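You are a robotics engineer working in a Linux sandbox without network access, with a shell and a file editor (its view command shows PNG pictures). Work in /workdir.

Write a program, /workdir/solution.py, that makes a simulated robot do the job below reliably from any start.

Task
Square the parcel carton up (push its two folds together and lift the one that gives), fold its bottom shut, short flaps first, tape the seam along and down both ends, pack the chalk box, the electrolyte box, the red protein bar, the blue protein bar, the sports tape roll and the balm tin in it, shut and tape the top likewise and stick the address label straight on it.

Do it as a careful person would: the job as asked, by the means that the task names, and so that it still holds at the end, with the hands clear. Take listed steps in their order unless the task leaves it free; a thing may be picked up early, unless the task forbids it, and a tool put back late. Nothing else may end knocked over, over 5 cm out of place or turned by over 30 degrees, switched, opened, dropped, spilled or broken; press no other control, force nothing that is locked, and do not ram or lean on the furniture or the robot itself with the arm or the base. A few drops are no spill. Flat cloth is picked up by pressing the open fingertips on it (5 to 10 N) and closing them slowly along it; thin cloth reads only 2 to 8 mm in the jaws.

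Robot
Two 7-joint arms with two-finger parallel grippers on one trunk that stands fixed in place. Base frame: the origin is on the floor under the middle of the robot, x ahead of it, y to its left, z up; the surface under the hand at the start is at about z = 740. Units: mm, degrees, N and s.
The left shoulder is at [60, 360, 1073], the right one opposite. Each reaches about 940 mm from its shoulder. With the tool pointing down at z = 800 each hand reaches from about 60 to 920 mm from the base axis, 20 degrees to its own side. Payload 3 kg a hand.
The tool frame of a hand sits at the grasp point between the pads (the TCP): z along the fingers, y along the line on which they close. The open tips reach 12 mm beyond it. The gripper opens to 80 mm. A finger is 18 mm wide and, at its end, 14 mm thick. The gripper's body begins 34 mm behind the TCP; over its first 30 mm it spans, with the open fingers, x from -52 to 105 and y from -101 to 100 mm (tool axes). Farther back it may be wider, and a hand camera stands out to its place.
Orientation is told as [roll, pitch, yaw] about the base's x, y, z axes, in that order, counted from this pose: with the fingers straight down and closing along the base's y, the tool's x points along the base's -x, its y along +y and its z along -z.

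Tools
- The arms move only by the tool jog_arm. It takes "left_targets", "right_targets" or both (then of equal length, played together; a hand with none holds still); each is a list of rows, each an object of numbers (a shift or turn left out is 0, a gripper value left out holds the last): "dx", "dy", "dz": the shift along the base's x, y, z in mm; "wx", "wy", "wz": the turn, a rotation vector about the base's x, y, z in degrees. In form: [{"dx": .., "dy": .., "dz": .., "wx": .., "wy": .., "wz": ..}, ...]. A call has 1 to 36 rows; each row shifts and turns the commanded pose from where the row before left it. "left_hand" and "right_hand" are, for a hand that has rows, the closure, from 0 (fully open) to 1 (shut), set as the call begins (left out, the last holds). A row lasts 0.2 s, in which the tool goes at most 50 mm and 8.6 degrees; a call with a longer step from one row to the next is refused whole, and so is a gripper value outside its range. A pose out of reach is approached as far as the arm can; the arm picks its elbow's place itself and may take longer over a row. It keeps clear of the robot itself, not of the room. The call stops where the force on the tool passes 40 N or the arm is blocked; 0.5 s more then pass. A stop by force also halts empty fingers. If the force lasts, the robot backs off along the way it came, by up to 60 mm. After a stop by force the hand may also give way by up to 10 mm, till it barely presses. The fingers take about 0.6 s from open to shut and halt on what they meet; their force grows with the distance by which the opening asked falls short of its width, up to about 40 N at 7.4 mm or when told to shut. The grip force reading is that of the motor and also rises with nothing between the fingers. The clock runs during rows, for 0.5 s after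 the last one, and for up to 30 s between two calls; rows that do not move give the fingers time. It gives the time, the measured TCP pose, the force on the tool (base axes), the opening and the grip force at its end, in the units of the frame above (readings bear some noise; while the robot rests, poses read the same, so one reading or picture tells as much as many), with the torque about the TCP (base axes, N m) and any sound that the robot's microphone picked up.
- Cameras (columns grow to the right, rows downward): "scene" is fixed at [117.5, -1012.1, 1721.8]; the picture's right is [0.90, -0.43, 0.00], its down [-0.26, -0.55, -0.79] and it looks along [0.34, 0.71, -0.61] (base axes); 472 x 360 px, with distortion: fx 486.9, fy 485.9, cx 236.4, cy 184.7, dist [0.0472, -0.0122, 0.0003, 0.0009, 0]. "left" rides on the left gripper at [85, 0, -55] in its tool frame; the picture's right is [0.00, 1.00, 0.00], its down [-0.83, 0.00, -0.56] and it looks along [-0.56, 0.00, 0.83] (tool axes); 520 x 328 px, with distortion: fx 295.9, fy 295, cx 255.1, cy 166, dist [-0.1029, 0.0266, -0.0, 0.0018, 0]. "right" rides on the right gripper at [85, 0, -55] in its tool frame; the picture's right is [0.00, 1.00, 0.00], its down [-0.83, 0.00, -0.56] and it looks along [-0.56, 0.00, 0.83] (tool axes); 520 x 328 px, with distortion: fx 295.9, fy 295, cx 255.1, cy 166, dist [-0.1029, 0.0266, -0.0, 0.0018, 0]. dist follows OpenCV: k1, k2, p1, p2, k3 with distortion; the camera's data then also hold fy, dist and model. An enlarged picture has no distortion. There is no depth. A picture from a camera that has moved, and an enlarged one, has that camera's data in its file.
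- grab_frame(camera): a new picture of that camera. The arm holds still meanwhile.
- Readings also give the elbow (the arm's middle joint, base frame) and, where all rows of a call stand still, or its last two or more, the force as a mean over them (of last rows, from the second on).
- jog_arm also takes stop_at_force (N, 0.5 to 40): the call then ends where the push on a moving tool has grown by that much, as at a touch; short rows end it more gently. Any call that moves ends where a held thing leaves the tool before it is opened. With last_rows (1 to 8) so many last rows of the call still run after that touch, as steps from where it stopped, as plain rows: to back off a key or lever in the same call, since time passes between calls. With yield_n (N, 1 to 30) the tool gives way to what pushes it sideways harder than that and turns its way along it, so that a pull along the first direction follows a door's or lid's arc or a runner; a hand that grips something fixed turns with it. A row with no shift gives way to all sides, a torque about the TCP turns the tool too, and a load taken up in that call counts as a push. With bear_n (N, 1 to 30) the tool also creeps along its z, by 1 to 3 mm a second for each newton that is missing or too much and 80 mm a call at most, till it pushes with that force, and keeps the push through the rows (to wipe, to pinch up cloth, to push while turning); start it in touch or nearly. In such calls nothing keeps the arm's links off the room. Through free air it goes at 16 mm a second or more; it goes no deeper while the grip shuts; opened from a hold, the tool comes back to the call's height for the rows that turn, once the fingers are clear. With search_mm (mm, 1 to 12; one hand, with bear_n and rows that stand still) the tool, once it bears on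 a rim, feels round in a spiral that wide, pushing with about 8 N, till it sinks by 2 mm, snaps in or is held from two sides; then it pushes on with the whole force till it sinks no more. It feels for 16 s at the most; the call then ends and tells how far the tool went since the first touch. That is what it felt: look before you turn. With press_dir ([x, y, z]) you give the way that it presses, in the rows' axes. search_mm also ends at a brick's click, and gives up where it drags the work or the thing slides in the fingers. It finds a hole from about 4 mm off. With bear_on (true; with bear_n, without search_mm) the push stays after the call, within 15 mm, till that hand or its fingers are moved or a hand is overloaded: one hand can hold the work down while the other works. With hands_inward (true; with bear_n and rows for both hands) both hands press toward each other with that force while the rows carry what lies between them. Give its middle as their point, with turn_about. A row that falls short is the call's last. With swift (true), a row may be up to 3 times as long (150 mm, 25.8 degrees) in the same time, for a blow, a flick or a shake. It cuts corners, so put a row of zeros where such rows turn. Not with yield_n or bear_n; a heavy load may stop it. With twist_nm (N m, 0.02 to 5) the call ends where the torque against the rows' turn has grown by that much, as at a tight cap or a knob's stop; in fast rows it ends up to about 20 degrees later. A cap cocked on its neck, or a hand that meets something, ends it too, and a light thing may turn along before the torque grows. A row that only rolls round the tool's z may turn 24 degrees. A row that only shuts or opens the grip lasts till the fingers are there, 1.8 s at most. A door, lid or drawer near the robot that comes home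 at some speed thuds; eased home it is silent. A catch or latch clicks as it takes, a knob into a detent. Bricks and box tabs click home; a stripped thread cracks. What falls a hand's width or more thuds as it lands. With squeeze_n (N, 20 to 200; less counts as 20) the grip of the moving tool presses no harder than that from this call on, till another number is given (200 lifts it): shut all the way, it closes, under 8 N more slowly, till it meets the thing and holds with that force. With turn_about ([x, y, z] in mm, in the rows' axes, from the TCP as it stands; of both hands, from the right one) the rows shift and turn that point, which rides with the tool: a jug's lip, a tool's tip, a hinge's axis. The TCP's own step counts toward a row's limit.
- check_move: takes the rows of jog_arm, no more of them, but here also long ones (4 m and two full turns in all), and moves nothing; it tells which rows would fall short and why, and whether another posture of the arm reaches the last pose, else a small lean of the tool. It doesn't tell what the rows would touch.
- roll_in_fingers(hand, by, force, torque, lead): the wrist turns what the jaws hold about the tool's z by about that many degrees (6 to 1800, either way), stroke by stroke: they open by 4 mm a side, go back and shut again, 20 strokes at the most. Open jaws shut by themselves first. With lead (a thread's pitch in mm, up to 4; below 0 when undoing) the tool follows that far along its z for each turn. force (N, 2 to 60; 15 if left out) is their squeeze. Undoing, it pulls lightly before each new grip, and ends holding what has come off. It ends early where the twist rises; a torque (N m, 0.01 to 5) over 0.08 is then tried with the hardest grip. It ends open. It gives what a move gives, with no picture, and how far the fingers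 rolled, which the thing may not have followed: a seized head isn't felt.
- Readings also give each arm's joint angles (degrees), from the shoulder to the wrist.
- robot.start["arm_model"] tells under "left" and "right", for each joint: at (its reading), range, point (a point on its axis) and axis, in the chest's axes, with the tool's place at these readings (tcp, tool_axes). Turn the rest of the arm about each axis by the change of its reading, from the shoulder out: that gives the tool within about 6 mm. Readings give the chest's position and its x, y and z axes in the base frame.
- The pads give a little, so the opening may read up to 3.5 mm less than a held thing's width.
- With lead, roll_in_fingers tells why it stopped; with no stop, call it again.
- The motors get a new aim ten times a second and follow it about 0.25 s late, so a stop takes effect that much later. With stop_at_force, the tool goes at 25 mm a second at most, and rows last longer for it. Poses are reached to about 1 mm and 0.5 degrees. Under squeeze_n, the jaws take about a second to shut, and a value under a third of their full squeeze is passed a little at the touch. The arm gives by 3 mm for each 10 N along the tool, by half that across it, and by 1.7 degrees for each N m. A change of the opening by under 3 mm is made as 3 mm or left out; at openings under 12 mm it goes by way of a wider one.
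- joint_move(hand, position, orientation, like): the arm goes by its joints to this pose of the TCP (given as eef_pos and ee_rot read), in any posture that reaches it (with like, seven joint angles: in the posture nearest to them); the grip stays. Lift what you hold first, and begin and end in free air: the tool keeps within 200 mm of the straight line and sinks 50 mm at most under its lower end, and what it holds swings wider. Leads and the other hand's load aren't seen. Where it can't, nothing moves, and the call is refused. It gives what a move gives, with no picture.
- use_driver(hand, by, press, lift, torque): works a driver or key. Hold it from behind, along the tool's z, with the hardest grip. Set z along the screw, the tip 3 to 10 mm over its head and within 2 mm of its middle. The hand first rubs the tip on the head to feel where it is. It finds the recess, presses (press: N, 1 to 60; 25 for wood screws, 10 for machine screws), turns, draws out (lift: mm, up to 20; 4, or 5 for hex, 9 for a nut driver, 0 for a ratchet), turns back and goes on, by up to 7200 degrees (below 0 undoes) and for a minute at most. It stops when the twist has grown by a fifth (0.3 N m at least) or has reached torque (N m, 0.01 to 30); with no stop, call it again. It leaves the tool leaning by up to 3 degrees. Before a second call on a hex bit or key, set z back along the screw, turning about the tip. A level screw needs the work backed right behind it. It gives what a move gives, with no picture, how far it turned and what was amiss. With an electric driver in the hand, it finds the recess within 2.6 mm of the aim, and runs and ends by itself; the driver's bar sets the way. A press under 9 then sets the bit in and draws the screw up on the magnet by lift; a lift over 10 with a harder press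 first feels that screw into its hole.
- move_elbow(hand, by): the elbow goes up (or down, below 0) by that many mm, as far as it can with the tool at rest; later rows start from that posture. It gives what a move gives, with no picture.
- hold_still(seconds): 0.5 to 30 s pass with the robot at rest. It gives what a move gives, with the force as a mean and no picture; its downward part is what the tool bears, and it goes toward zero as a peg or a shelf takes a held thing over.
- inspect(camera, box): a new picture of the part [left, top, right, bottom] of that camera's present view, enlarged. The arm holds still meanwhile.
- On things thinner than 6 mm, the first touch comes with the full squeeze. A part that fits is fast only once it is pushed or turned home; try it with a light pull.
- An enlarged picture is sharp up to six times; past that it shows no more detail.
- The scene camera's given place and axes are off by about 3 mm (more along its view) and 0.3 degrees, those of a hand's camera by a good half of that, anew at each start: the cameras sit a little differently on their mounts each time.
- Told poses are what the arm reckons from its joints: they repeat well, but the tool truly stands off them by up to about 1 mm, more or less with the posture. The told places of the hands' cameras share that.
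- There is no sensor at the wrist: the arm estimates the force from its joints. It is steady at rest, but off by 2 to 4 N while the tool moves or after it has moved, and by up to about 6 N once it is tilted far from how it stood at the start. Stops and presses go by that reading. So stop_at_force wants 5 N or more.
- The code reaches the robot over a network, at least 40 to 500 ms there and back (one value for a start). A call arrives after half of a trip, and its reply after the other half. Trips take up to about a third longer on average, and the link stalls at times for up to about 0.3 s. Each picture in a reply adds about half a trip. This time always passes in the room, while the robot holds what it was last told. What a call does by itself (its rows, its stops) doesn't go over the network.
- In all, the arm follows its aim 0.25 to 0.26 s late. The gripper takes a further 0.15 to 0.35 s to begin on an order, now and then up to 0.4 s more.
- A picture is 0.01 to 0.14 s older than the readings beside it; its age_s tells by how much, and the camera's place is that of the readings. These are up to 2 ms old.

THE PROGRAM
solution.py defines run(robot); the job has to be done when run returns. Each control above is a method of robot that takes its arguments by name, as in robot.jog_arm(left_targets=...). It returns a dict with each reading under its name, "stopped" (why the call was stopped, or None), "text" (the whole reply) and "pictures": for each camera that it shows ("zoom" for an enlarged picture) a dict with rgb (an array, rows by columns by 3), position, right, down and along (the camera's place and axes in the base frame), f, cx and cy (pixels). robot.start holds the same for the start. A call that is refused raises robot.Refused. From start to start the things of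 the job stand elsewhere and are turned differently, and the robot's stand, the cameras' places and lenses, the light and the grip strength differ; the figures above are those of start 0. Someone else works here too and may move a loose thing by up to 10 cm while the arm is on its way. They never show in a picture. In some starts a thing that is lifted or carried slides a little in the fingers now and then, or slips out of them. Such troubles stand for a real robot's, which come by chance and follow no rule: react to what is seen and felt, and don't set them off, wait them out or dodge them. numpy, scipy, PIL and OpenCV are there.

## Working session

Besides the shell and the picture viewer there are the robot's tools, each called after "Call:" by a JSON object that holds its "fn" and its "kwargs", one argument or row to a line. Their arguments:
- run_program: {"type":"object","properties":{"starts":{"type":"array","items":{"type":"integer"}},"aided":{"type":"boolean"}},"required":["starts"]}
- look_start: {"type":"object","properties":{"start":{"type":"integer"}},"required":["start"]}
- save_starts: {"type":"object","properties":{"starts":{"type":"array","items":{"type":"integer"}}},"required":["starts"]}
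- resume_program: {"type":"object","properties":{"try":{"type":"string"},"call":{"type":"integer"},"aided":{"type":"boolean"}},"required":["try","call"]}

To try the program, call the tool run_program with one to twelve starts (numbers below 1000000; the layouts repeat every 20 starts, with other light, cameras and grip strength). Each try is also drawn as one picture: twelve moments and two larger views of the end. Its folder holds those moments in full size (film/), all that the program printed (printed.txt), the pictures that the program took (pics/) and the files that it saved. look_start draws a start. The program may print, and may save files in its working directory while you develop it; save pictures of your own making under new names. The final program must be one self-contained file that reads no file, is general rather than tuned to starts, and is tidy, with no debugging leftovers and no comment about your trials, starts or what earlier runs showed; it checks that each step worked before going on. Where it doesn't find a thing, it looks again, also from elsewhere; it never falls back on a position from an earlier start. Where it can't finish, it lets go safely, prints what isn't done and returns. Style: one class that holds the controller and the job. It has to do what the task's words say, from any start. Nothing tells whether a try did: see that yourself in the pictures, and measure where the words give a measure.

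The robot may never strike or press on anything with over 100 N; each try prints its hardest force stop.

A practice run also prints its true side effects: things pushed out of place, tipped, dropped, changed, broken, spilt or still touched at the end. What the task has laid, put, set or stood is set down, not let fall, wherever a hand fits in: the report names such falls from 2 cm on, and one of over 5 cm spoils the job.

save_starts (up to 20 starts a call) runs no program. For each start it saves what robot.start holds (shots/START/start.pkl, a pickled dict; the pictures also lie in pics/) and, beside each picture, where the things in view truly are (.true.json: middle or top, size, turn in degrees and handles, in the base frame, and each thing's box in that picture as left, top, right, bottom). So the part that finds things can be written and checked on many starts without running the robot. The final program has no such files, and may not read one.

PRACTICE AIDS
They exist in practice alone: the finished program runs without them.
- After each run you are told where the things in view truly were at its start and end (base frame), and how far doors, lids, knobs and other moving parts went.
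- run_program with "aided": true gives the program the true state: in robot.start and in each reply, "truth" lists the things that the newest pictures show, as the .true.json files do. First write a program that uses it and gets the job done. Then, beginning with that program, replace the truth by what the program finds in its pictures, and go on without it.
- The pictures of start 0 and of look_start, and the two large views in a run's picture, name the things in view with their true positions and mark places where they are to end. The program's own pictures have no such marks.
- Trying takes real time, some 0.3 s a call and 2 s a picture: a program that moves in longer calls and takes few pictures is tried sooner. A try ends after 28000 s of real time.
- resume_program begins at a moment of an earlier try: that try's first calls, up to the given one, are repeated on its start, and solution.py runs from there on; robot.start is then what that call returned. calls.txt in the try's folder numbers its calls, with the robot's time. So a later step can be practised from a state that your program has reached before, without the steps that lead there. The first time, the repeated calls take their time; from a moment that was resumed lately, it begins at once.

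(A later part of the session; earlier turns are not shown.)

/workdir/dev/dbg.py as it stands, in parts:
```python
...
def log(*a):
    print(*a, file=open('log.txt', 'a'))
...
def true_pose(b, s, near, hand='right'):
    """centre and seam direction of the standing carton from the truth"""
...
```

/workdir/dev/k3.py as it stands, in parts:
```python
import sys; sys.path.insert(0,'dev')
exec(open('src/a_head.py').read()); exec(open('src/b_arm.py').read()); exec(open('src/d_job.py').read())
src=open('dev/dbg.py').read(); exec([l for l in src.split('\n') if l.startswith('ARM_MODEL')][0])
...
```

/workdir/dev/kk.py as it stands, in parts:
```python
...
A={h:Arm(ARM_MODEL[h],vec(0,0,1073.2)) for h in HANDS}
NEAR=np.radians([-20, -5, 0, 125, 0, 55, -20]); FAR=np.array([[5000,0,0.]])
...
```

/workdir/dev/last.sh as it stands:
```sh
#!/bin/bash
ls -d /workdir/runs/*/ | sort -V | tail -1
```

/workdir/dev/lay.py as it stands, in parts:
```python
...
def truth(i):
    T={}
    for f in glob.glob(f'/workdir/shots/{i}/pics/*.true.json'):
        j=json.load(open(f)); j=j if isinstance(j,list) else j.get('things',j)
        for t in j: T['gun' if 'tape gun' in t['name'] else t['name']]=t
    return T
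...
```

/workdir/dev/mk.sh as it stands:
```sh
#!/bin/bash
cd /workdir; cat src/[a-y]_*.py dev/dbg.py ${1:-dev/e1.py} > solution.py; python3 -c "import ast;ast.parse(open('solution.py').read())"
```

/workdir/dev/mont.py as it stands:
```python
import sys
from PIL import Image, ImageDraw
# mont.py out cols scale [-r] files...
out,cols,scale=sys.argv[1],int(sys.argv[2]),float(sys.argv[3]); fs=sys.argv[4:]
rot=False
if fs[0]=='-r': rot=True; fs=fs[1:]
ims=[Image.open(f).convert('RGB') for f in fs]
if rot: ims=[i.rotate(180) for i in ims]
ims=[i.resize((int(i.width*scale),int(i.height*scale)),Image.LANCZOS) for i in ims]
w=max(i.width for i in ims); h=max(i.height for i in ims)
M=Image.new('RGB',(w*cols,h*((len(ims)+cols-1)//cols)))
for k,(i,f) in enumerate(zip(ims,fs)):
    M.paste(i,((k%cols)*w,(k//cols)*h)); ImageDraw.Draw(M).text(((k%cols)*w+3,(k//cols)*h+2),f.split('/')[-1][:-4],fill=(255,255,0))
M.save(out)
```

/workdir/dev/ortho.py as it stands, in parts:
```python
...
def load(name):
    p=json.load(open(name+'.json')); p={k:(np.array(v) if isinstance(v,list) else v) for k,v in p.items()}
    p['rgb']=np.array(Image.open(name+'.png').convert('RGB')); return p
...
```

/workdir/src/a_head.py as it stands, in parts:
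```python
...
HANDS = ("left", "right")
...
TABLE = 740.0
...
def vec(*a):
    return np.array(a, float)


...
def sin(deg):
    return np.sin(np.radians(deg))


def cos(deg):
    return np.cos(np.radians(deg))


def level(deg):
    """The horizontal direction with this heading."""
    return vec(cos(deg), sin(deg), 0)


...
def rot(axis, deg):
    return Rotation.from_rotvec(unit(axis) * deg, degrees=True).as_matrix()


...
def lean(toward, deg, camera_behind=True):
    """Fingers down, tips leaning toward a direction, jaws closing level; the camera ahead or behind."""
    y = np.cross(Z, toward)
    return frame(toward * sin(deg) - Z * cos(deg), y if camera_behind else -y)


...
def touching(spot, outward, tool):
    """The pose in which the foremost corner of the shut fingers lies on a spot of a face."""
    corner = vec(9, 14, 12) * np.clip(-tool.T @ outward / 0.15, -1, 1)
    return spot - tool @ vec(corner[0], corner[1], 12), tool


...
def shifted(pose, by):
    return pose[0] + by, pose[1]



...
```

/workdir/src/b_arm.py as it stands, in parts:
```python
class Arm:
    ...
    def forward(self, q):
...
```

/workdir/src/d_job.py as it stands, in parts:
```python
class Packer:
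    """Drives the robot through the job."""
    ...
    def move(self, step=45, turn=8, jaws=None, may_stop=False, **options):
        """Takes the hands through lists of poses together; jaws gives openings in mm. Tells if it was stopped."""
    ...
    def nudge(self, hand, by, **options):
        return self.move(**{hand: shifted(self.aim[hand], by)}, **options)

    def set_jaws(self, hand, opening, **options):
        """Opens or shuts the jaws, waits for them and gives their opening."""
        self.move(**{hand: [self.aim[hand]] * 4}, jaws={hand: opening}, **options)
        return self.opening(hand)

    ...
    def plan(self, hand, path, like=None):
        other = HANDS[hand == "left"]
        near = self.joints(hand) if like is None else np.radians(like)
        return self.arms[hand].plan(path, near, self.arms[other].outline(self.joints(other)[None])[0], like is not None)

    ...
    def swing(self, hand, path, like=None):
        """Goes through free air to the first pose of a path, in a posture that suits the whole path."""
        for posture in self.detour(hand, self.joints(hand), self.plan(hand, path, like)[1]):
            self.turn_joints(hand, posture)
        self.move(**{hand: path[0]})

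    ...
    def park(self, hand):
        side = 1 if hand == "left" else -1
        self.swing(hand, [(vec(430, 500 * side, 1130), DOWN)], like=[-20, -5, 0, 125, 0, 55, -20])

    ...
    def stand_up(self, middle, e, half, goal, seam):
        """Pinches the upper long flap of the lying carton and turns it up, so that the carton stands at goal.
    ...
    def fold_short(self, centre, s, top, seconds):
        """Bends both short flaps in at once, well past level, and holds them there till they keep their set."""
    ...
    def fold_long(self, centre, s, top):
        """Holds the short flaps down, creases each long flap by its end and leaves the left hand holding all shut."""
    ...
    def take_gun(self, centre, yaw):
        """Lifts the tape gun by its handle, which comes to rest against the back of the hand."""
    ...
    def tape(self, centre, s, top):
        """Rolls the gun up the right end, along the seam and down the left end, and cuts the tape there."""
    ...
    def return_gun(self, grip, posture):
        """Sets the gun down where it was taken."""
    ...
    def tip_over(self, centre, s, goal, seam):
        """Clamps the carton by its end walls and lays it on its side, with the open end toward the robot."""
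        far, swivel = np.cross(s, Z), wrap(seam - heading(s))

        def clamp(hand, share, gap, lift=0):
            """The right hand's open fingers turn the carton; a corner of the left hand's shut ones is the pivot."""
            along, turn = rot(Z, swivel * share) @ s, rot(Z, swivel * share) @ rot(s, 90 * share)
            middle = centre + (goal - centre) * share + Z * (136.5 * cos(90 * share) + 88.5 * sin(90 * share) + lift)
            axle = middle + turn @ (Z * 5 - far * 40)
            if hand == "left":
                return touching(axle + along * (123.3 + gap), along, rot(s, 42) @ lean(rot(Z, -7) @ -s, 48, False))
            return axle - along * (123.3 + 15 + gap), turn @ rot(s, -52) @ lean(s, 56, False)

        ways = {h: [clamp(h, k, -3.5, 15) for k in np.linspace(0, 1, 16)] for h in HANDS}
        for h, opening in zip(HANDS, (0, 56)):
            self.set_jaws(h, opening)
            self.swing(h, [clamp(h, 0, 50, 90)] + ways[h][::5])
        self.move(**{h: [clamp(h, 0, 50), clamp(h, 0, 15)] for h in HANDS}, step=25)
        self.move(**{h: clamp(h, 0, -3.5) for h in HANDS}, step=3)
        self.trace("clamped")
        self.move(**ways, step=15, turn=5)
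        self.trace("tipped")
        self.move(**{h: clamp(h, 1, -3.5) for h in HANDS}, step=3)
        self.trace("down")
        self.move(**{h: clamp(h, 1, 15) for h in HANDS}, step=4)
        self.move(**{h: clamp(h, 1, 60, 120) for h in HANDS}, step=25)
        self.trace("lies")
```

View /tmp/m.png

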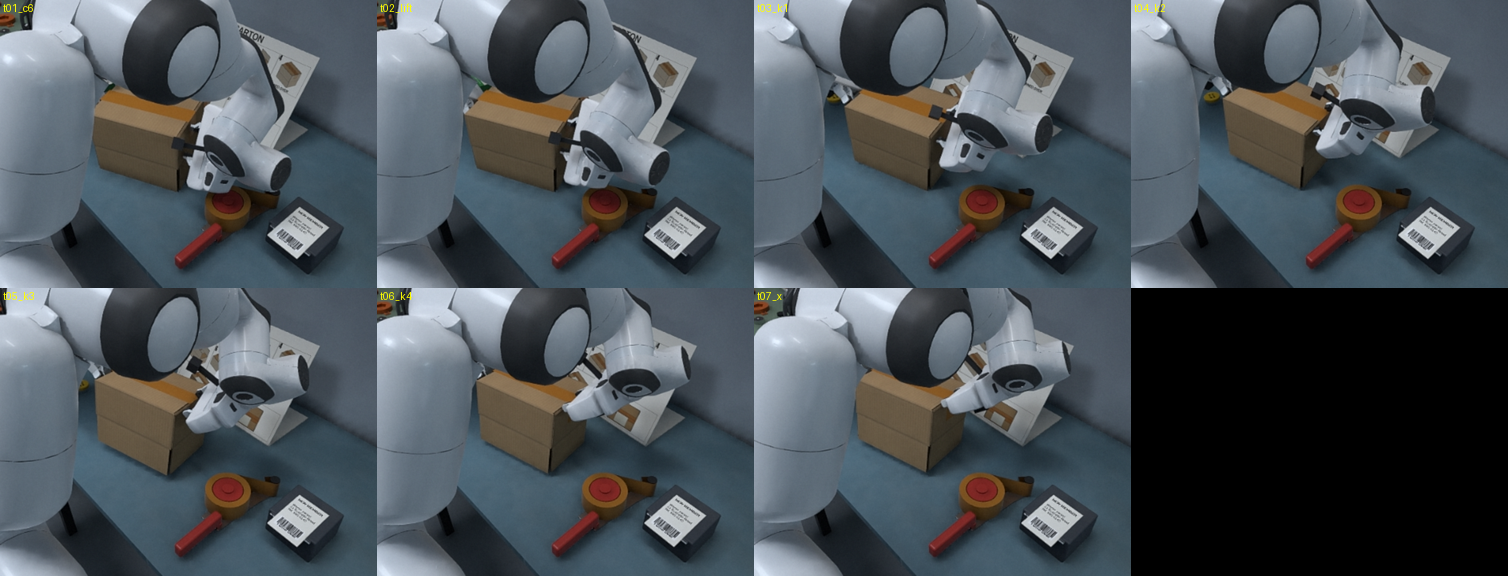

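```bash
cd /workdir
cat > dev/e1.py <<'E'
def run(robot):
    b=Packer(robot); centre=c=vec(513,-11,740); s=level(116); b.centre=c; b.height=190
    far=np.cross(s,Z)
    def clamp(hand, gap, lift, lam, ph):
        axle = centre + Z*(145+lift)
        if hand == "left":
            return touching(axle + s * (123.3 + gap), s, rot(s, 42) @ lean(rot(Z, -7) @ -s, 48, False))
        return axle - s * (123.3 + 12*sin(lam)+9*cos(lam) + gap), rot(s, ph) @ lean(s, lam, False)
    try:
        b.move(**{h:shifted(b.aim[h],s*(15 if h=='left' else -15)) for h in HANDS})
        for lam,ph in ((56,0),(66,0),(76,0),(88,0)):
            b.move(**{h:clamp(h,12,0,lam,ph) for h in HANDS},step=15)
            b.move(**{h:clamp(h,-7,0,lam,ph) for h in HANDS},step=4); b.trace('c%d'%lam)
            b.move(**{h:clamp(h,-7,20,lam,ph) for h in HANDS},step=4); b.trace('lift%d'%lam); log('     ',[(n[14:],t['centre']) for n,t in b.T.items() if 'wall' in n and ('left' in n or 'right' in n)])
            b.move(**{h:clamp(h,-7,-8,lam,ph) for h in HANDS},step=4); b.trace('down')
            b.move(**{h:clamp(h,12,0,lam,ph) for h in HANDS},step=5)
    except Trouble as t: log('TROUBLE',t); b.trace('x')
E
dev/mk.sh
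```

```text
(no output)
```

Call:
{"fn": "resume_program", "kwargs": {
  "try": "068_start24",
  "call": 168,
  "aided": true
}}

```text
start 24: the program ran to its end; ended at 444 s after 33 calls; force stops 0; side effects: none; picture: runs/070_start24/film.png
truly, at the start (base frame, mm): parcel carton middle [488.0, 65.0, 742.0], turned -90.0 degrees; chalk box middle [519.0, 475.0, 757.0], turned 150.0 degrees; parcel carton inside top [443.0, 65.0, 828.0], turned -90.0 degrees; electrolyte box middle [626.0, 402.0, 753.0], turned -99.0 degrees; red protein bar middle [570.0, 239.0, 749.0], turned -102.0 degrees; blue protein bar middle [410.0, 431.0, 749.0], turned -109.0 degrees; sports tape roll middle [677.0, 268.0, 752.0], turned -38.0 degrees; balm tin middle [513.0, 369.0, 751.0], turned -104.0 degrees; address label middle [563.0, -465.0, 815.0], turned -90.0 degrees; parcel carton back top flap middle [582.0, -105.0, 752.0], turned to 0.0 degrees (shut 90.0, open 0.0); parcel carton back wall middle [488.0, -105.0, 752.0], turned to 178.0 degrees (shut 90.0, open 0.0); parcel carton front top flap middle [582.0, 65.0, 742.0], turned to 0.0 degrees (shut 90.0, open 0.0); parcel carton left top flap middle [578.0, 100.0, 749.0], turned to 0.0 degrees (shut 90.0, open 0.0); parcel carton left wall middle [488.0, 100.0, 749.0], turned to 2.0 degrees (shut 90.0, open 0.0); parcel carton right wall middle [488.0, -140.0, 745.0], turned to 2.0 degrees (shut 90.0, open 0.0); parcel carton back bottom flap middle [394.0, -105.0, 752.0], turned to 0.0 degrees (shut 90.0, open 0.0)
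truly, at the end (base frame, mm): parcel carton middle [436.0, -47.0, 876.0], turned -64.0 degrees; chalk box middle [519.0, 475.0, 757.0], turned 150.0 degrees; parcel carton inside top [514.0, -9.0, 921.0], turned -64.0 degrees; blue protein bar middle [410.0, 431.0, 749.0], turned -109.0 degrees; address label middle [563.0, -465.0, 815.0], turned -90.0 degrees; parcel carton right wall middle [567.0, -119.0, 876.0], turned to 89.9 degrees (shut 90.0, open 0.0); parcel carton left wall middle [462.0, 101.0, 876.0], turned to 89.9 degrees (shut 90.0, open 0.0); parcel carton right bottom flap middle [548.0, -80.0, 923.0], turned to 89.9 degrees (shut 90.0, open 0.0); parcel carton left bottom flap middle [480.0, 62.0, 923.0], turned to 89.9 degrees (shut 90.0, open 0.0); parcel carton right top flap middle [566.0, -119.0, 787.0], turned to 0.0 degrees (shut 90.0, open 0.0); parcel carton front bottom flap middle [475.0, -28.0, 927.0], turned to 90.2 degrees (shut 90.0, open 0.0); parcel carton back bottom flap middle [553.0, 10.0, 927.0], turned to 90.2 degrees (shut 90.0, open 0.0); parcel carton back wall middle [592.0, 28.0, 876.0], turned to 90.1 degrees (shut 90.0, open 0.0); parcel carton front top flap middle [436.0, -47.0, 783.0], turned to -0.1 degrees (shut 90.0, open 0.0); red tape gun middle [489.0, -306.0, 769.0], turned 2.0 degrees; leaflet middle [857.0, -25.0, 873.0], turned -90.0 degrees
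truly, parts that move: parcel carton back top flap turns from 90 (shut) to 0 (open) degrees: 0 at the start, 0 to 0 on the way, 0 at the end; parcel carton back wall turns from 90 (shut) to 0 (open) degrees: 178 at the start, 90.1 to 178 on the way, 90.1 at the end; parcel carton front top flap turns from 90 (shut) to 0 (open) degrees: 0 at the start, -0.5 to 0.3 on the way, -0.1 at the end; parcel carton left top flap turns from 90 (shut) to 0 (open) degrees: 0 at the start, 0 to 0 on the way, 0 at the end; parcel carton left wall turns from 90 (shut) to 0 (open) degrees: 2 at the start, 2 to 89.9 on the way, 89.9 at the end; parcel carton right wall turns from 90 (shut) to 0 (open) degrees: 2 at the start, 2 to 89.9 on the way, 89.9 at the end; parcel carton back bottom flap turns from 90 (shut) to 0 (open) degrees: 0 at the start, 0 to 90.2 on the way, 90.2 at the end; parcel carton left bottom flap turns from 90 (shut) to 0 (open) degrees: 90 at the start, 89.9 to 90 on the way, 89.9 at the end
```

```bash
cd $(/workdir/dev/last.sh) && cat log.txt | sed 's/ [a-z]*=-\?[0-9]*//g' | cut -c1-260
```

```text
c56 t403 [434, -49, 876] -65.0 90 L [-11,16,1] o0.0 m31 R [10,-22,-3] o56.1 m61
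lift56 t406 [435, -49, 876] -65.0 90 L [-10,15,0] o0.0 m30 R [10,-22,-4] o56.1 m61
      [('right wall', [565.0, -122.0, 876.0]), ('left wall', [461.0, 98.0, 876.0])]
down t408 [434, -49, 876] -65.0 90 L [-9,15,2] o0.0 m31 R [11,-20,-1] o56.1 m61
c66 t414 [435, -49, 876] -65.0 90 L [-10,16,1] o0.0 m31 R [9,-20,-3] o56.1 m64
lift66 t416 [435, -49, 876] -65.0 90 L [-9,15,0] o0.0 m30 R [9,-21,-5] o56.1 m63
      [('right wall', [566.0, -122.0, 876.0]), ('left wall', [462.0, 99.0, 876.0])]
down t419 [435, -49, 876] -65.0 90 L [-8,15,2] o0.0 m31 R [9,-21,-1] o56.1 m64
c76 t425 [436, -48, 877] -64.0 90 L [-10,17,1] o0.0 m31 R [11,-21,-4] o56.1 m61
lift76 t428 [436, -49, 892] -64.0 90 L [-10,16,-1] o0.0 m30 R [11,-21,-5] o56.1 m63
      [('right wall', [567.0, -121.0, 896.0]), ('left wall', [462.0, 98.0, 887.0])]
down t431 [438, -48, 876] -64.0 90 L [-10,15,0] o0.0 m31 R [10,-22,15] o56.1 m60
c88 t436 [437, -48, 876] -65.0 90 L [-12,17,1] o0.0 m31 R [11,-22,-4] o56.1 m55
lift88 t439 [437, -48, 892] -65.0 90 L [-9,16,0] o0.0 m30 R [12,-21,-6] o56.1 m57
      [('right wall', [568.0, -121.0, 896.0]), ('left wall', [463.0, 99.0, 889.0])]
down t442 [437, -48, 876] -65.0 90 L [-10,16,2] o0.0 m31 R [10,-23,17] o56.1 m54
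```

```bash
cd /workdir
python3 - <<'E'
s=open('src/d_job.py').read()
s=s.replace("return axle - along * (123.3 + 15 + gap), turn @ rot(s, -52) @ lean(s, 56, False)","return axle - along * (123.3 + 13.3 + gap), turn @ rot(s, -35) @ lean(s, 81, False)")
s=s.replace("axle = middle + turn @ (Z * 5 - far * 40)","axle = middle + turn @ (Z * 5 - far * 42)")
s=s.replace("clamp(h, k, -3.5, 15)","clamp(h, k, -6, 12)").replace("clamp(h, 0, -3.5)","clamp(h, 0, -6)").replace("clamp(h, 1, -3.5)","clamp(h, 1, -6)").replace("zip(HANDS, (0, 56))","zip(HANDS, (0, 50))")
open('src/d_job.py','w').write(s)
E
cat > dev/k7.py <<'E'
exec(open('dev/kk.py').read())
def way(centre,sig,seam,p0):
    s=level(sig); far=np.cross(s,Z); swivel=seam-sig; goal=centre+far*40
    def clamp(share,gap,lift=0):
        along, turn = rot(Z, swivel * share) @ s, rot(Z, swivel * share) @ rot(s, 90 * share)
        middle = centre + (goal - centre) * share + Z * (136.5 * cos(90 * share) + 88.5 * sin(90 * share) + lift)
        axle = middle + turn @ (Z * 5 - far * 40)
        return axle - along * (123.3 + 13.3 + gap), turn @ rot(s, p0) @ lean(s, 81, False)
    return [clamp(0,50,90)]+[clamp(k,0,15) for k in np.linspace(0,1,4)]+[clamp(1,50,90)]
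for p0 in (-45,-35,-20,0):
        r=[A['right'].plan(way(vec(x,y,740),115,110,p0),NEAR,FAR) for x,y in ((515,-12),(450,20),(590,20),(450,-100),(590,-100))]
        print(p0,[int(k[0]) for k in r],np.degrees(r[0][1]))
E
python3 dev/k7.py
cat > dev/e1.py <<'E'
def run(robot):
    b=Packer(robot); c=vec(513,-11,740); s=level(116); b.centre=c; b.height=190
    far=np.cross(s,Z)
    try:
        goal=c+far*40
        b.tip_over(c,s,goal,110)
        b.park('right'); b.park('left'); b.trace('parked')
        b.stand_up(goal+Z*88.5,-level(110),53,c,116)
    except Trouble as t: log('TROUBLE',t); b.trace('x')
E
dev/mk.sh
```

```text
-45 [34, 37, 24, 41, 27] [  4.  27. -10. 116.  70. 102. -12.]
-35 [26, 31, 14, 34, 16] [ 18.  29. -25. 114.  73. 108.  -3.]
-20 [11, 16, -1, 25, 0] [ 19.  30. -26. 113.  72. 108.  12.]
0 [-39, -8, -109, 5, -100] [ 31.  35. -40. 110.  75. 116.  30.]
```

Call:
{"fn": "resume_program", "kwargs": {
  "try": "067_start24",
  "call": 159,
  "aided": true
}}

```text
start 24: the program ran to its end; ended at 456 s after 37 calls; force stops 0; side effects: none; picture: runs/071_start24/film.png
truly, at the start (base frame, mm): parcel carton middle [488.0, 65.0, 742.0], turned -90.0 degrees; chalk box middle [519.0, 475.0, 757.0], turned 150.0 degrees; parcel carton inside top [443.0, 65.0, 828.0], turned -90.0 degrees; electrolyte box middle [626.0, 402.0, 753.0], turned -99.0 degrees; red protein bar middle [570.0, 239.0, 749.0], turned -102.0 degrees; blue protein bar middle [410.0, 431.0, 749.0], turned -109.0 degrees; sports tape roll middle [677.0, 268.0, 752.0], turned -38.0 degrees; balm tin middle [513.0, 369.0, 751.0], turned -104.0 degrees; address label middle [563.0, -465.0, 815.0], turned -90.0 degrees; parcel carton back top flap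 middle [582.0, -105.0, 752.0], turned to 0.0 degrees (shut 90.0, open 0.0); parcel carton back wall middle [488.0, -105.0, 752.0], turned to 178.0 degrees (shut 90.0, open 0.0); parcel carton front top flap middle [582.0, 65.0, 742.0], turned to 0.0 degrees (shut 90.0, open 0.0); parcel carton left top flap middle [578.0, 100.0, 749.0], turned to 0.0 degrees (shut 90.0, open 0.0); parcel carton left wall middle [488.0, 100.0, 749.0], turned to 2.0 degrees (shut 90.0, open 0.0); parcel carton right wall middle [488.0, -140.0, 745.0], turned to 2.0 degrees (shut 90.0, open 0.0); parcel carton back bottom flap middle [394.0, -105.0, 752.0], turned to 0.0 degrees (shut 90.0, open 0.0)
truly, at the end (base frame, mm): parcel carton middle [591.0, 26.0, 792.0], turned -64.0 degrees; chalk box middle [519.0, 475.0, 757.0], turned 150.0 degrees; electrolyte box middle [626.0, 402.0, 753.0], turned -99.0 degrees; red protein bar middle [570.0, 239.0, 749.0], turned -102.0 degrees; blue protein bar middle [410.0, 431.0, 749.0], turned -109.0 degrees; sports tape roll middle [677.0, 268.0, 752.0], turned -38.0 degrees; balm tin middle [513.0, 369.0, 751.0], turned -104.0 degrees; address label middle [563.0, -465.0, 815.0], turned -90.0 degrees; parcel carton front top flap middle [590.0, 26.0, 886.0], turned to 0.3 degrees (shut 90.0, open 0.0); parcel carton right top flap middle [567.0, -122.0, 882.0], turned to 0.0 degrees (shut 90.0, open 0.0); parcel carton back top flap middle [436.0, -50.0, 886.0], turned to 1.2 degrees (shut 90.0, open 0.0); parcel carton left top flap middle [459.0, 97.0, 882.0], turned to 0.0 degrees (shut 90.0, open 0.0); parcel carton right wall middle [566.0, -122.0, 792.0], turned to 89.9 degrees (shut 90.0, open 0.0); parcel carton back wall middle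 [435.0, -51.0, 792.0], turned to 90.1 degrees (shut 90.0, open 0.0); parcel carton right bottom flap middle [548.0, -83.0, 746.0], turned to 89.9 degrees (shut 90.0, open 0.0); parcel carton left wall middle [459.0, 97.0, 792.0], turned to 89.9 degrees (shut 90.0, open 0.0)
truly, parts that move: parcel carton back top flap turns from 90 (shut) to 0 (open) degrees: 0 at the start, 0 to 1.3 on the way, 1.2 at the end; parcel carton back wall turns from 90 (shut) to 0 (open) degrees: 178 at the start, 90.1 to 178 on the way, 90.1 at the end; parcel carton front top flap turns from 90 (shut) to 0 (open) degrees: 0 at the start, -2.4 to 0.3 on the way, 0.3 at the end; parcel carton left top flap turns from 90 (shut) to 0 (open) degrees: 0 at the start, 0 to 0 on the way, 0 at the end; parcel carton left wall turns from 90 (shut) to 0 (open) degrees: 2 at the start, 2 to 89.9 on the way, 89.9 at the end; parcel carton right wall turns from 90 (shut) to 0 (open) degrees: 2 at the start, 2 to 89.9 on the way, 89.9 at the end; parcel carton back bottom flap turns from 90 (shut) to 0 (open) degrees: 0 at the start, 0 to 90.2 on the way, 90.2 at the end; parcel carton right top flap turns from 90 (shut) to 0 (open) degrees: 0 at the start, 0 to 0 on the way, 0 at the end
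```

```bash
cd $(/workdir/dev/last.sh) && cat log.txt | cut -c1-260; python3 /workdir/dev/mont.py /tmp/m.png 4 0.8 t*.png
```

```text
clamped t401 [436, -50, 876] -64.0 90 fbf=90 kbf=90 lw=90 rbf=90 rw=90 L [-7,8,1] o0.0 m25 R [7,-15,-5] o49.9 m58
tipped t409 [544, 5, 921] -68.0 178 kbf=90 kw=90 lw=90 rbf=90 rw=90 L [-6,8,2] o0.0 m39 R [5,-12,-3] o49.9 m30
down t411 [] None None ktf=1 kw=90 lw=90 rbf=90 rw=90 L [-6,9,2] o0.0 m40 R [5,-14,0] o49.9 m31
lies t416 [548, 6, 915] -70.0 180 kw=90 lw=90 rbf=90 rw=90 L [0,-4,1] o0.0 m31 R [0,-2,-5] o49.9 m23
parked t426 [548, 6, 915] -70.0 180  L [0,-1,0] o0.0 m35 R [1,1,0] o49.9 m35
left pinched t440 [548, 6, 915] -70.0 180 ktf=1 kw=90 lw=90 rbf=90 rw=90 L [2,0,-1] o3.3 m55 R [0,1,-1] o49.9 m35
turned t448 [592, 27, 800] -64.0 92 ftf=-2 ktf=1 kw=90 lw=90 rbf=90 rw=90 L [-1,0,0] o3.3 m70 R [0,1,-1] o49.9 m35
stands t455 [591, 26, 792] -64.0 90 ktf=1 kw=90 lw=90 rbf=90 rw=90 L [0,0,-1] o40.3 m76 R [0,0,0] o49.9 m35
```

```bash
cd /workdir
python3 - <<'E'
s=open('src/d_job.py').read()
s=s.replace("turn @ rot(s, -35) @ lean(s, 81, False)","turn @ rot(s, -42) @ lean(s, 81, False)")
s+='''
    # ---- packing ----

    def pack(self, name, place, yaw, centre, s):
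        """Takes an item by its narrow sides and sets it down on its pile in the carton."""
        length, width, height, side, floor, offset = ITEMS[name]
        far, hold = np.cross(s, Z), max(height - 4, 17)
        tool = lean(far * side, 12)
        inside = centre + far * side * 38 + Z * (floor + hold + 4), tool
        above = inside[0] + Z * (TABLE + 235 - inside[0][2]), tool

        def grasp(toward):
            return place * vec(1, 1, 0) - toward * offset + Z * (TABLE + hold), lean(toward, 12)

        grasps = [grasp(level(yaw + turn)) for turn in ((0, 180) if length > width else range(0, 360, 45))]
        grip = max(grasps, key=lambda g: self.plan("left", [shifted(g, Z * 120), g])[0])
        self.set_jaws("left", min(80, width + 28))
        self.swing("left", [shifted(grip, Z * 120), grip])
        self.move(left=shifted(grip, Z * 35))
        self.move(left=grip, step=10)
        self.move(left=[grip] * 7, jaws=dict(left=0), squeeze_n=20)
        self.trace("held", "left")
        self.nudge("left", Z * 120, step=20)
        self.load["left"] = np.array([[0, 0, 5, length / 2]])
        self.swing("left", [above, inside])
        self.load["left"] = np.zeros((0, 4))
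        self.trace("above", "left")
        why = self.move(left=inside, step=8, stop_at_force=10, may_stop=True)
        self.trace("in %s" % why, "left")
        self.set_jaws("left", min(80, width + 16))
        self.move(left=above, step=15)
        self.trace("out", "left")
'''
open('src/d_job.py','w').write(s)
s=open('src/a_head.py').read()
s+='''ITEMS = {   # length, width, height; side of the carton, height of the pile below, and how far outward of the grip
    "chalk box": (70, 50, 34, 1, 4, 9),
    "electrolyte box": (82, 46, 26, -1, 4, 2),
    "red protein bar": (90, 32, 19, -1, 30, -1),
    "blue protein bar": (90, 32, 19, -1, 49, -1),
    "sports tape roll": (52, 52, 25, 1, 38, 0),
    "balm tin": (52, 52, 22, 1, 63, 0)}
'''
open('src/a_head.py','w').write(s)
E
cat > dev/e1.py <<'E'
def run(robot):
    b=Packer(robot); c=vec(513,-12,740); s=level(116); b.centre=c; b.height=191
    P={'chalk box':(519,475,150),'electrolyte box':(626,402,-99),'red protein bar':(570,239,-102),'blue protein bar':(410,431,-109),'sports tape roll':(677,268,0),'balm tin':(513,369,0)}
    try:
        for n,p in P.items():
            b.pack(n,vec(p[0],p[1],740),p[2],c,s); t=b.T.get(n); log('   ',n,t and (t['centre'],t['yaw'],t['tilt']))
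    except Trouble as t: log('TROUBLE',t); b.trace('x')
E
dev/mk.sh; tail -2 runs/071_start24/calls.txt; python3 -c "
import json; T=json.load(open('runs/060_start24/truth.json'))
for t in (T.values() if isinstance(T,dict) else T):
    if 'carton' not in t['name']: print(t['name'],t['centre'],t['size'],t['yaw'])"
```

```text
195 454.9 s jog_arm
196 455.3 s grab_frame
chalk box [519.0, 475.0, 757.0] [70.0, 50.0, 34.0] 150.0
electrolyte box [626.0, 402.0, 753.0] [82.0, 46.0, 26.0] -99.0
red protein bar [570.0, 239.0, 749.0] [90.0, 32.0, 19.0] -102.0
blue protein bar [410.0, 431.0, 749.0] [90.0, 32.0, 19.0] -109.0
sports tape roll [677.0, 268.0, 752.0] [52.0, 52.0, 25.0] -38.0
balm tin [513.0, 369.0, 751.0] [52.0, 52.0, 22.0] -104.0
address label [563.0, -465.0, 815.0] [76.0, 114.0, 0.0] -90.0
label feeder [589.0, -465.0, 777.0] [120.0, 118.0, 75.0] -90.0
red tape gun [487.0, -306.0, 769.0] [307.0, 125.0, 58.0] 2.0
```

Call:
{"fn": "resume_program", "kwargs": {
  "try": "071_start24",
  "call": 196,
  "aided": true
}}

```text
start 24: the program ran to its end; ended at 702 s after 120 calls; force stops 0; side effects: chalk box was let fall 2 cm into its place; picture: runs/072_start24/film.png
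truly, at the start (base frame, mm): parcel carton middle [488.0, 65.0, 742.0], turned -90.0 degrees; chalk box middle [519.0, 475.0, 757.0], turned 150.0 degrees; parcel carton inside top [443.0, 65.0, 828.0], turned -90.0 degrees; electrolyte box middle [626.0, 402.0, 753.0], turned -99.0 degrees; red protein bar middle [570.0, 239.0, 749.0], turned -102.0 degrees; blue protein bar middle [410.0, 431.0, 749.0], turned -109.0 degrees; sports tape roll middle [677.0, 268.0, 752.0], turned -38.0 degrees; balm tin middle [513.0, 369.0, 751.0], turned -104.0 degrees; address label middle [563.0, -465.0, 815.0], turned -90.0 degrees; parcel carton back top flap middle [582.0, -105.0, 752.0], turned to 0.0 degrees (shut 90.0, open 0.0); parcel carton back wall middle [488.0, -105.0, 752.0], turned to 178.0 degrees (shut 90.0, open 0.0); parcel carton front top flap middle [582.0, 65.0, 742.0], turned to 0.0 degrees (shut 90.0, open 0.0); parcel carton left top flap middle [578.0, 100.0, 749.0], turned to 0.0 degrees (shut 90.0, open 0.0); parcel carton left wall middle [488.0, 100.0, 749.0], turned to 2.0 degrees (shut 90.0, open 0.0); parcel carton right wall middle [488.0, -140.0, 745.0], turned to 2.0 degrees (shut 90.0, open 0.0); parcel carton back bottom flap middle [394.0, -105.0, 752.0], turned to 0.0 degrees (shut 90.0, open 0.0)
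truly, at the end (base frame, mm): parcel carton middle [591.0, 25.0, 792.0], turned -64.0 degrees; chalk box middle [559.0, 6.0, 761.0], turned -153.0 degrees; blue protein bar middle [479.0, -28.0, 798.0], turned -153.0 degrees; sports tape roll middle [548.0, 5.0, 790.0], turned 78.0 degrees; balm tin middle [545.0, 5.0, 814.0], turned 102.0 degrees; address label middle [563.0, -465.0, 815.0], turned -90.0 degrees; parcel carton front top flap middle [591.0, 25.0, 886.0], turned to 0.3 degrees (shut 90.0, open 0.0); parcel carton back top flap middle [436.0, -52.0, 886.0], turned to 1.2 degrees (shut 90.0, open 0.0); parcel carton left top flap middle [459.0, 96.0, 882.0], turned to 0.0 degrees (shut 90.0, open 0.0); parcel carton right top flap middle [567.0, -123.0, 882.0], turned to 0.0 degrees (shut 90.0, open 0.0); parcel carton back wall middle [435.0, -52.0, 792.0], turned to 90.1 degrees (shut 90.0, open 0.0); parcel carton left wall middle [459.0, 96.0, 792.0], turned to 89.9 degrees (shut 90.0, open 0.0); parcel carton right wall middle [567.0, -123.0, 792.0], turned to 89.9 degrees (shut 90.0, open 0.0); parcel carton front bottom flap middle [552.0, 6.0, 742.0], turned to 90.2 degrees (shut 90.0, open 0.0); parcel carton left bottom flap middle [479.0, 57.0, 746.0], turned to 89.9 degrees (shut 90.0, open 0.0); parcel carton right bottom flap middle [548.0, -84.0, 746.0], turned to 89.9 degrees (shut 90.0, open 0.0)
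truly, parts that move: parcel carton back top flap turns from 90 (shut) to 0 (open) degrees: 0 at the start, 0 to 2 on the way, 1.2 at the end; parcel carton back wall turns from 90 (shut) to 0 (open) degrees: 178 at the start, 90.1 to 178 on the way, 90.1 at the end; parcel carton front top flap turns from 90 (shut) to 0 (open) degrees: 0 at the start, -2.4 to 0.3 on the way, 0.3 at the end; parcel carton left top flap turns from 90 (shut) to 0 (open) degrees: 0 at the start, 0 to 0 on the way, 0 at the end; parcel carton left wall turns from 90 (shut) to 0 (open) degrees: 2 at the start, 2 to 89.9 on the way, 89.9 at the end; parcel carton right wall turns from 90 (shut) to 0 (open) degrees: 2 at the start, 2 to 89.9 on the way, 89.9 at the end; parcel carton back bottom flap turns from 90 (shut) to 0 (open) degrees: 0 at the start, 0 to 90.2 on the way, 90.2 at the end; parcel carton right top flap turns from 90 (shut) to 0 (open) degrees: 0 at the start, 0 to 0 on the way, 0 at the end
```

```bash
cd $(/workdir/dev/last.sh) && cat log.txt | sed 's/ \(.\?[lrkf]w\|[a-z]bf\)=90//g; s/ R \[.*//' | cut -c1-260; python3 /workdir/dev/mont.py /tmp/m.png 3 0.9 t*above.png t*out.png
```

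```text
held t471 [591, 26, 792] -64.0 90 L [-2,0,0] o49.5 m34
above t482 [591, 26, 792] -64.0 90 ktf=1 L [0,0,-1] o49.5 m50
in stopped in row 25 (left hand): the arm was blocked (forearm on something outside); the commanded pose is now the measured one t491 [591, 25, 792] -64.0 90 L [-2,1,-1] o49.5 m51
out t497 [591, 25, 792] -64.0 90 ktf=1 L [-1,1,-1] o65.6 m50
    chalk box ([559.0, 6.0, 761.0], -153.0, 0)
held t515 [591, 25, 792] -64.0 90 L [-2,-1,1] o44.7 m58
above t523 [591, 25, 792] -64.0 90 ktf=1 L [-1,0,-1] o44.7 m58
in None t532 [591, 25, 792] -64.0 90 ktf=1 L [-2,-1,0] o44.7 m58
out t539 [591, 25, 792] -64.0 90 ktf=1 L [-1,-1,-2] o61.6 m58
    electrolyte box ([477.0, -29.0, 757.0], -154.0, 0)
held t554 [591, 25, 792] -64.0 90 ktf=1 L [0,0,2] o31.7 m46
above t565 [591, 25, 792] -64.0 90 ktf=1 L [0,0,-1] o31.7 m58
in None t573 [591, 25, 792] -64.0 90 ktf=1 L [-1,-1,2] o31.7 m57
out t579 [591, 25, 792] -64.0 90 ktf=1 L [-2,-1,-1] o47.5 m59
    red protein bar ([479.0, -30.0, 779.0], -154.0, 0)
held t596 [591, 25, 792] -64.0 90 L [-2,-1,3] o31.7 m20
above t604 [591, 25, 792] -64.0 90 ktf=1 L [0,0,0] o31.7 m58
in None t612 [591, 25, 792] -64.0 90 ktf=1 L [-1,0,2] o31.7 m56
out t618 [591, 25, 792] -64.0 90 ktf=1 L [-1,-1,0] o47.5 m58
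    blue protein bar ([479.0, -28.0, 798.0], -153.0, 0)
held t632 [591, 25, 792] -64.0 90 L [-1,0,2] o51.0 m58
above t643 [591, 25, 792] -64.0 90 ktf=1 L [1,1,1] o51.0 m45
in None t651 [591, 25, 792] -64.0 90 ktf=1 L [0,1,3] o51.0 m40
out t656 [591, 25, 792] -64.0 90 ktf=1 L [-1,1,0] o68.2 m45
    sports tape roll ([548.0, 5.0, 790.0], 78.0, 0)
held t676 [591, 25, 792] -64.0 90 ktf=1 L [0,0,4] o50.8 m39
above t689 [591, 25, 792] -64.0 90 ktf=1 L [0,1,1] o50.8 m42
in None t696 [591, 25, 792] -64.0 90 ktf=1 L [-2,1,2] o50.8 m33
out t702 [591, 25, 792] -64.0 90 ktf=1 L [0,1,1] o67.8 m42
    balm tin ([545.0, 5.0, 814.0], 102.0, 0)
```

```bash
cd /workdir
cat > dev/k8.py <<'E'
exec(open('dev/kk.py').read())
np.set_printoptions(precision=0)
for cx,cy in ((513,-12),(450,20),(590,-60)):
  c=vec(cx,cy,740); s=level(116); far=np.cross(s,Z)
  for side,tau,t,z in ((1,12,38,38+20),(1,12,38,38),(1,0,29,40),(1,-4,25,40),(-1,12,38,30),(1,12,38,63),(1,8,36,65)):
    pose=(c+far*side*t+Z*z, lean(far*side,tau))
    m,q=A['left'].plan([pose],NEAR,FAR); x,R,P,Ax=A['left'].forward(q[None])
    pts=P[0,4]+np.linspace(-45,110,12)[:,None]*Ax[0,5]
    # gap of a r=52 cylinder to the flap top edges
    k=np.linspace(-1,1,60)[:,None]
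    edges={'near':c-far*87+s*120*k+Z*189,'left':c+s*121.5+far*85*k+Z*185,'far':c+far*87+s*120*k+Z*189}
    w=P[0,4]-c
    print(cx,side,tau,z,np.degrees(q),'wrist s,t,z',np.array([w@s,w@far,w[2]]),'axis',(np.array([Ax[0,5]@s,Ax[0,5]@far,Ax[0,5,2]])*100),{n:int(np.linalg.norm(e[:,None]-pts,axis=2).min()-52) for n,e in edges.items()})
E
python3 dev/k8.py
```

```text
513 1 12 58 [ 40.  33.  -3. 118. -21.  25.  82.] wrist s,t,z [ 87. -17. 258.] axis [14. 97. 21.] {'near': 13, 'left': 23, 'far': 37}
513 1 12 38 [ 43.  36.  -6. 117. -19.  23.  81.] wrist s,t,z [ 87. -18. 238.] axis [16. 97. 21.] {'near': -5, 'left': 8, 'far': 17}
513 1 0 40 [ 38.  36.  -1. 115.   1.  29.  62.] wrist s,t,z [ 78. -12. 247.] axis [47. 88. -0.] {'near': 15, 'left': 10, 'far': 6}
513 1 -4 40 [ 37.  36.   0. 114.   6.  32.  57.] wrist s,t,z [ 74.  -8. 250.] axis [54. 84. -6.] {'near': 23, 'left': 7, 'far': 4}
513 -1 12 30 [  22.   37.   18.  117.   -0.   33. -116.] wrist s,t,z [ 79. -33. 241.] axis [ 44.  88. -19.] {'near': 9, 'left': -16, 'far': -12}
513 1 12 63 [ 40.  32.  -3. 118. -22.  26.  82.] wrist s,t,z [ 87. -16. 263.] axis [13. 97. 21.] {'near': 18, 'left': 27, 'far': 42}
513 1 8 65 [ 38.  32.  -1. 118. -14.  27.  75.] wrist s,t,z [ 85. -15. 267.] axis [25. 96. 13.] {'near': 25, 'left': 37, 'far': 39}
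450 1 12 58 [ 49.  26. -11. 132. -20.  18.  84.] wrist s,t,z [ 88. -14. 259.] axis [10. 97. 21.] {'near': 15, 'left': 23, 'far': 37}
450 1 12 38 [ 54.  30. -15. 132. -14.  15.  80.] wrist s,t,z [ 87. -20. 237.] axis [17. 96. 20.] {'near': -5, 'left': 8, 'far': 17}
450 1 0 40 [ 39.  28.  -0. 130.   1.  22.  64.] wrist s,t,z [ 79. -10. 247.] axis [44. 90. -0.] {'near': 16, 'left': 10, 'far': 6}
450 1 -4 40 [ 37.  28.   1. 129.   7.  25.  57.] wrist s,t,z [ 74.  -8. 250.] axis [54. 84. -6.] {'near': 23, 'left': 7, 'far': 4}
450 -1 12 30 [  19.   30.   22.  132.   -1.   25. -115.] wrist s,t,z [ 80. -31. 240.] axis [ 42.  89. -19.] {'near': 9, 'left': -17, 'far': -15}
450 1 12 63 [ 50.  25. -12. 133. -19.  19.  83.] wrist s,t,z [ 87. -15. 263.] axis [12. 97. 21.] {'near': 19, 'left': 27, 'far': 42}
450 1 8 65 [ 38.  24.  -1. 132. -19.  21.  81.] wrist s,t,z [ 87.  -6. 268.] axis [16. 98. 14.] {'near': 29, 'left': 35, 'far': 39}
590 1 12 58 [ 39.  45.  -3.  96. -16.  35.  76.] wrist s,t,z [ 85. -26. 256.] axis [24. 95. 20.] {'near': 8, 'left': 25, 'far': 37}
590 1 12 38 [ 41.  47.  -4.  95. -14.  33.  75.] wrist s,t,z [ 85. -27. 236.] axis [26. 95. 20.] {'near': -10, 'left': 10, 'far': 17}
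590 1 0 40 [37. 48. -1. 92.  1. 41. 62.] wrist s,t,z [ 77. -13. 247.] axis [48. 88. -0.] {'near': 15, 'left': 10, 'far': 6}
590 1 -4 40 [36. 48. -0. 90.  6. 43. 58.] wrist s,t,z [ 75.  -7. 250.] axis [53. 84. -6.] {'near': 23, 'left': 7, 'far': 3}
590 -1 12 30 [  27.   48.   14.   95.    0.   44. -117.] wrist s,t,z [ 78. -34. 241.] axis [ 46.  87. -19.] {'near': 9, 'left': -15, 'far': -10}
590 1 12 63 [ 39.  44.  -2.  96. -16.  35.  76.] wrist s,t,z [ 85. -26. 261.] axis [24. 95. 20.] {'near': 13, 'left': 29, 'far': 42}
590 1 8 65 [ 38.  44.  -1.  95. -10.  38.  71.] wrist s,t,z [ 83. -21. 266.] axis [33. 94. 13.] {'near': 22, 'left': 37, 'far': 39}
```

```bash
cd /workdir && cat > dev/e1.py <<'E'
def run(robot):
    b=Packer(robot); c=vec(513,-13,740); s=level(116); b.centre=c; b.height=191
    try:
        b.fold_short(c,s,105,20)
        c,s=true_pose(b,s,c)
        b.fold_long(c,s,105); b.height=105
        c,s=true_pose(b,s,c)
        g=b.take_gun(vec(489,-306,769),2)
        b.tape(c,s,105)
        b.return_gun(*g)
    except Trouble as t: log('TROUBLE',t); b.trace('x')
E
dev/mk.sh; tail -1 runs/072_start24/calls.txt
```

```text
316 701.8 s grab_frame
```

Call:
{"fn": "resume_program", "kwargs": {
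  "try": "072_start24",
  "call": 316,
  "aided": true
}}

```text
start 24: the program ran to its end; ended at 932 s after 104 calls; force stops 0; side effects: chalk box was let fall 2 cm into its place; picture: runs/073_start24/film.png
truly, at the start (base frame, mm): parcel carton middle [488.0, 65.0, 742.0], turned -90.0 degrees; chalk box middle [519.0, 475.0, 757.0], turned 150.0 degrees; parcel carton inside top [443.0, 65.0, 828.0], turned -90.0 degrees; electrolyte box middle [626.0, 402.0, 753.0], turned -99.0 degrees; red protein bar middle [570.0, 239.0, 749.0], turned -102.0 degrees; blue protein bar middle [410.0, 431.0, 749.0], turned -109.0 degrees; sports tape roll middle [677.0, 268.0, 752.0], turned -38.0 degrees; balm tin middle [513.0, 369.0, 751.0], turned -104.0 degrees; address label middle [563.0, -465.0, 815.0], turned -90.0 degrees; parcel carton back top flap middle [582.0, -105.0, 752.0], turned to 0.0 degrees (shut 90.0, open 0.0); parcel carton back wall middle [488.0, -105.0, 752.0], turned to 178.0 degrees (shut 90.0, open 0.0); parcel carton front top flap middle [582.0, 65.0, 742.0], turned to 0.0 degrees (shut 90.0, open 0.0); parcel carton left top flap middle [578.0, 100.0, 749.0], turned to 0.0 degrees (shut 90.0, open 0.0); parcel carton left wall middle [488.0, 100.0, 749.0], turned to 2.0 degrees (shut 90.0, open 0.0); parcel carton right wall middle [488.0, -140.0, 745.0], turned to 2.0 degrees (shut 90.0, open 0.0); parcel carton back bottom flap middle [394.0, -105.0, 752.0], turned to 0.0 degrees (shut 90.0, open 0.0)
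truly, at the end (base frame, mm): parcel carton middle [591.0, 27.0, 792.0], turned -63.0 degrees; chalk box middle [559.0, 9.0, 761.0], turned -153.0 degrees; blue protein bar middle [479.0, -27.0, 798.0], turned -153.0 degrees; balm tin middle [545.0, 6.0, 789.0], turned 103.0 degrees; address label middle [563.0, -465.0, 815.0], turned -90.0 degrees; red tape gun middle [489.0, -306.0, 769.0], turned 2.0 degrees; label feeder middle [589.0, -465.0, 777.0], turned -90.0 degrees; parcel carton right wall middle [568.0, -121.0, 792.0], turned to 89.9 degrees (shut 90.0, open 0.0); parcel carton right top flap middle [549.0, -82.0, 839.0], turned to 90.0 degrees (shut 90.0, open 0.0); parcel carton back wall middle [436.0, -51.0, 792.0], turned to 90.1 degrees (shut 90.0, open 0.0); parcel carton back top flap middle [474.0, -32.0, 843.0], turned to 90.2 degrees (shut 90.0, open 0.0); parcel carton right bottom flap middle [549.0, -82.0, 745.0], turned to 89.7 degrees (shut 90.0, open 0.0); parcel carton front top flap middle [552.0, 8.0, 843.0], turned to 90.3 degrees (shut 90.0, open 0.0); parcel carton front bottom flap middle [552.0, 8.0, 742.0], turned to 90.0 degrees (shut 90.0, open 0.0); parcel carton left top flap middle [478.0, 58.0, 839.0], turned to 90.0 degrees (shut 90.0, open 0.0); parcel carton left bottom flap middle [478.0, 58.0, 745.0], turned to 89.7 degrees (shut 90.0, open 0.0)
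truly, parts that move: parcel carton back top flap turns from 90 (shut) to 0 (open) degrees: 0 at the start, -2.7 to 90.3 on the way, 90.2 at the end; parcel carton back wall turns from 90 (shut) to 0 (open) degrees: 178 at the start, 90.1 to 178 on the way, 90.1 at the end; parcel carton front top flap turns from 90 (shut) to 0 (open) degrees: 0 at the start, -0.6 to 90.3 on the way, 90.3 at the end; parcel carton left top flap turns from 90 (shut) to 0 (open) degrees: 0 at the start, 0 to 120.2 on the way, 90 at the end; parcel carton left wall turns from 90 (shut) to 0 (open) degrees: 2 at the start, 2 to 89.9 on the way, 89.9 at the end; parcel carton right wall turns from 90 (shut) to 0 (open) degrees: 2 at the start, 2 to 89.9 on the way, 89.9 at the end; parcel carton back bottom flap turns from 90 (shut) to 0 (open) degrees: 0 at the start, 0 to 90.2 on the way, 90.2 at the end; parcel carton right top flap turns from 90 (shut) to 0 (open) degrees: 0 at the start, 0 to 120.2 on the way, 90 at the end
```

```bash
cd $(/workdir/dev/last.sh) && cat log.txt | sed 's/ \(.\?[lrkf]w\|[a-z]bf\)=90//g' | cut -c1-260; python3 /workdir/dev/mont.py /tmp/m.png 4 0.8 $(ls t*.png | tail -12)
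```

```text
short t724 [591, 25, 792] -64.0 90 ktf=-3 ltf=120 rtf=120 L [4,-8,5] o0.0 m40 R [-5,4,4] o0.0 m59
shortoff t748 [591, 25, 792] -64.0 90 ktf=-1 ltf=72 rtf=72 L [1,-2,0] o0.0 m20 R [0,-2,-2] o0.0 m65
   pose [513.3 -12.7 740. ] 116.1 7
hold t767 [591, 25, 792] -64.0 90 ltf=92 rtf=92 L [0,0,4] o79.9 m65 R [1,-4,-3] o3.3 m45
f40 t770 [592, 26, 792] -64.0 90 ktf=39 ltf=92 rtf=93 L [0,1,4] o80.1 m65 R [-1,-4,1] o3.3 m44
f1 t799 [592, 26, 792] -64.0 90 ftf=-1 ktf=38 ltf=86 rtf=86 L [0,-2,1] o80.1 m28 R [1,1,-4] o30.4 m44
f2 t819 [591, 26, 793] -64.0 90 ftf=45 ktf=47 ltf=87 rtf=87 L [0,-2,5] o80.1 m30 R [1,-3,-3] o3.3 m61
shut t830 [591, 26, 792] -63.0 90 ftf=90 ktf=90 ltf=90 rtf=90 L [-2,-1,18] o65.1 m34 R [1,-4,-3] o30.4 m68
   pose [513.5 -13.  740. ] 116.8 7
gripped t845 [591, 26, 792] -63.0 90 ftf=90 ktf=90 ltf=90 rtf=90 L [0,-3,16] o65.3 m34 R [-2,-1,2] o22.0 m16
lifted t850 [591, 26, 792] -63.0 90 ftf=90 ktf=90 ltf=90 rtf=90 L [-2,-1,18] o65.3 m34 R [0,-1,-6] o22.0 m5
wall t865 [591, 26, 792] -63.0 90 ftf=90 ktf=90 ltf=90 rtf=90 L [-2,-2,18] o65.3 m34 R [4,-8,-3] o22.0 m11 heard: rip
up t868 [591, 26, 792] -63.0 90 ftf=90 ktf=90 ltf=90 rtf=90 L [-2,-2,17] o65.3 m34 R [4,-6,-6] o22.0 m18 heard: snap, rip, rip
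top t874 [591, 26, 792] -63.0 90 ftf=90 ktf=90 ltf=90 rtf=90 L [-2,-2,18] o65.3 m34 R [1,-4,0] o22.0 m19 heard: rip, rip
brace t886 [591, 26, 792] -63.0 90 ftf=90 ktf=90 ltf=90 rtf=90 L [-6,3,20] o66.0 m49 R [1,-3,3] o22.0 m19
end t891 [591, 26, 792] -63.0 90 ftf=90 ktf=90 ltf=90 rtf=90 L [-6,2,20] o66.0 m49 R [0,1,2] o22.0 m35 heard: rip, rip, rip
corner t894 [591, 26, 792] -63.0 90 ftf=90 ktf=90 ltf=90 rtf=90 L [-4,0,20] o66.0 m49 R [-2,2,-2] o22.0 m33 heard: rip
down t897 [591, 26, 792] -63.0 90 ftf=90 ktf=90 ltf=90 rtf=90 L [-4,0,20] o66.0 m49 R [1,1,-2] o22.0 m30 heard: rip, snap, rip
cut t899 [591, 26, 792] -63.0 90 ftf=90 ktf=90 ltf=90 rtf=90 L [-4,1,20] o66.0 m49 R [-2,5,-2] o22.0 m29 heard: snap
off t904 [591, 26, 792] -63.0 90 ftf=90 ltf=90 rtf=90 L [-4,1,20] o66.0 m49 R [1,-1,-5] o22.0 m40
laid t926 [591, 27, 792] -63.0 90 ftf=90 ltf=90 rtf=90 L [0,-1,0] o66.2 m35 R [-2,0,0] o22.0 m11
left t932 [591, 27, 792] -63.0 90 ftf=90 ltf=90 rtf=90 L [-1,-2,0] o66.2 m35 R [0,1,0] o56.1 m10
```

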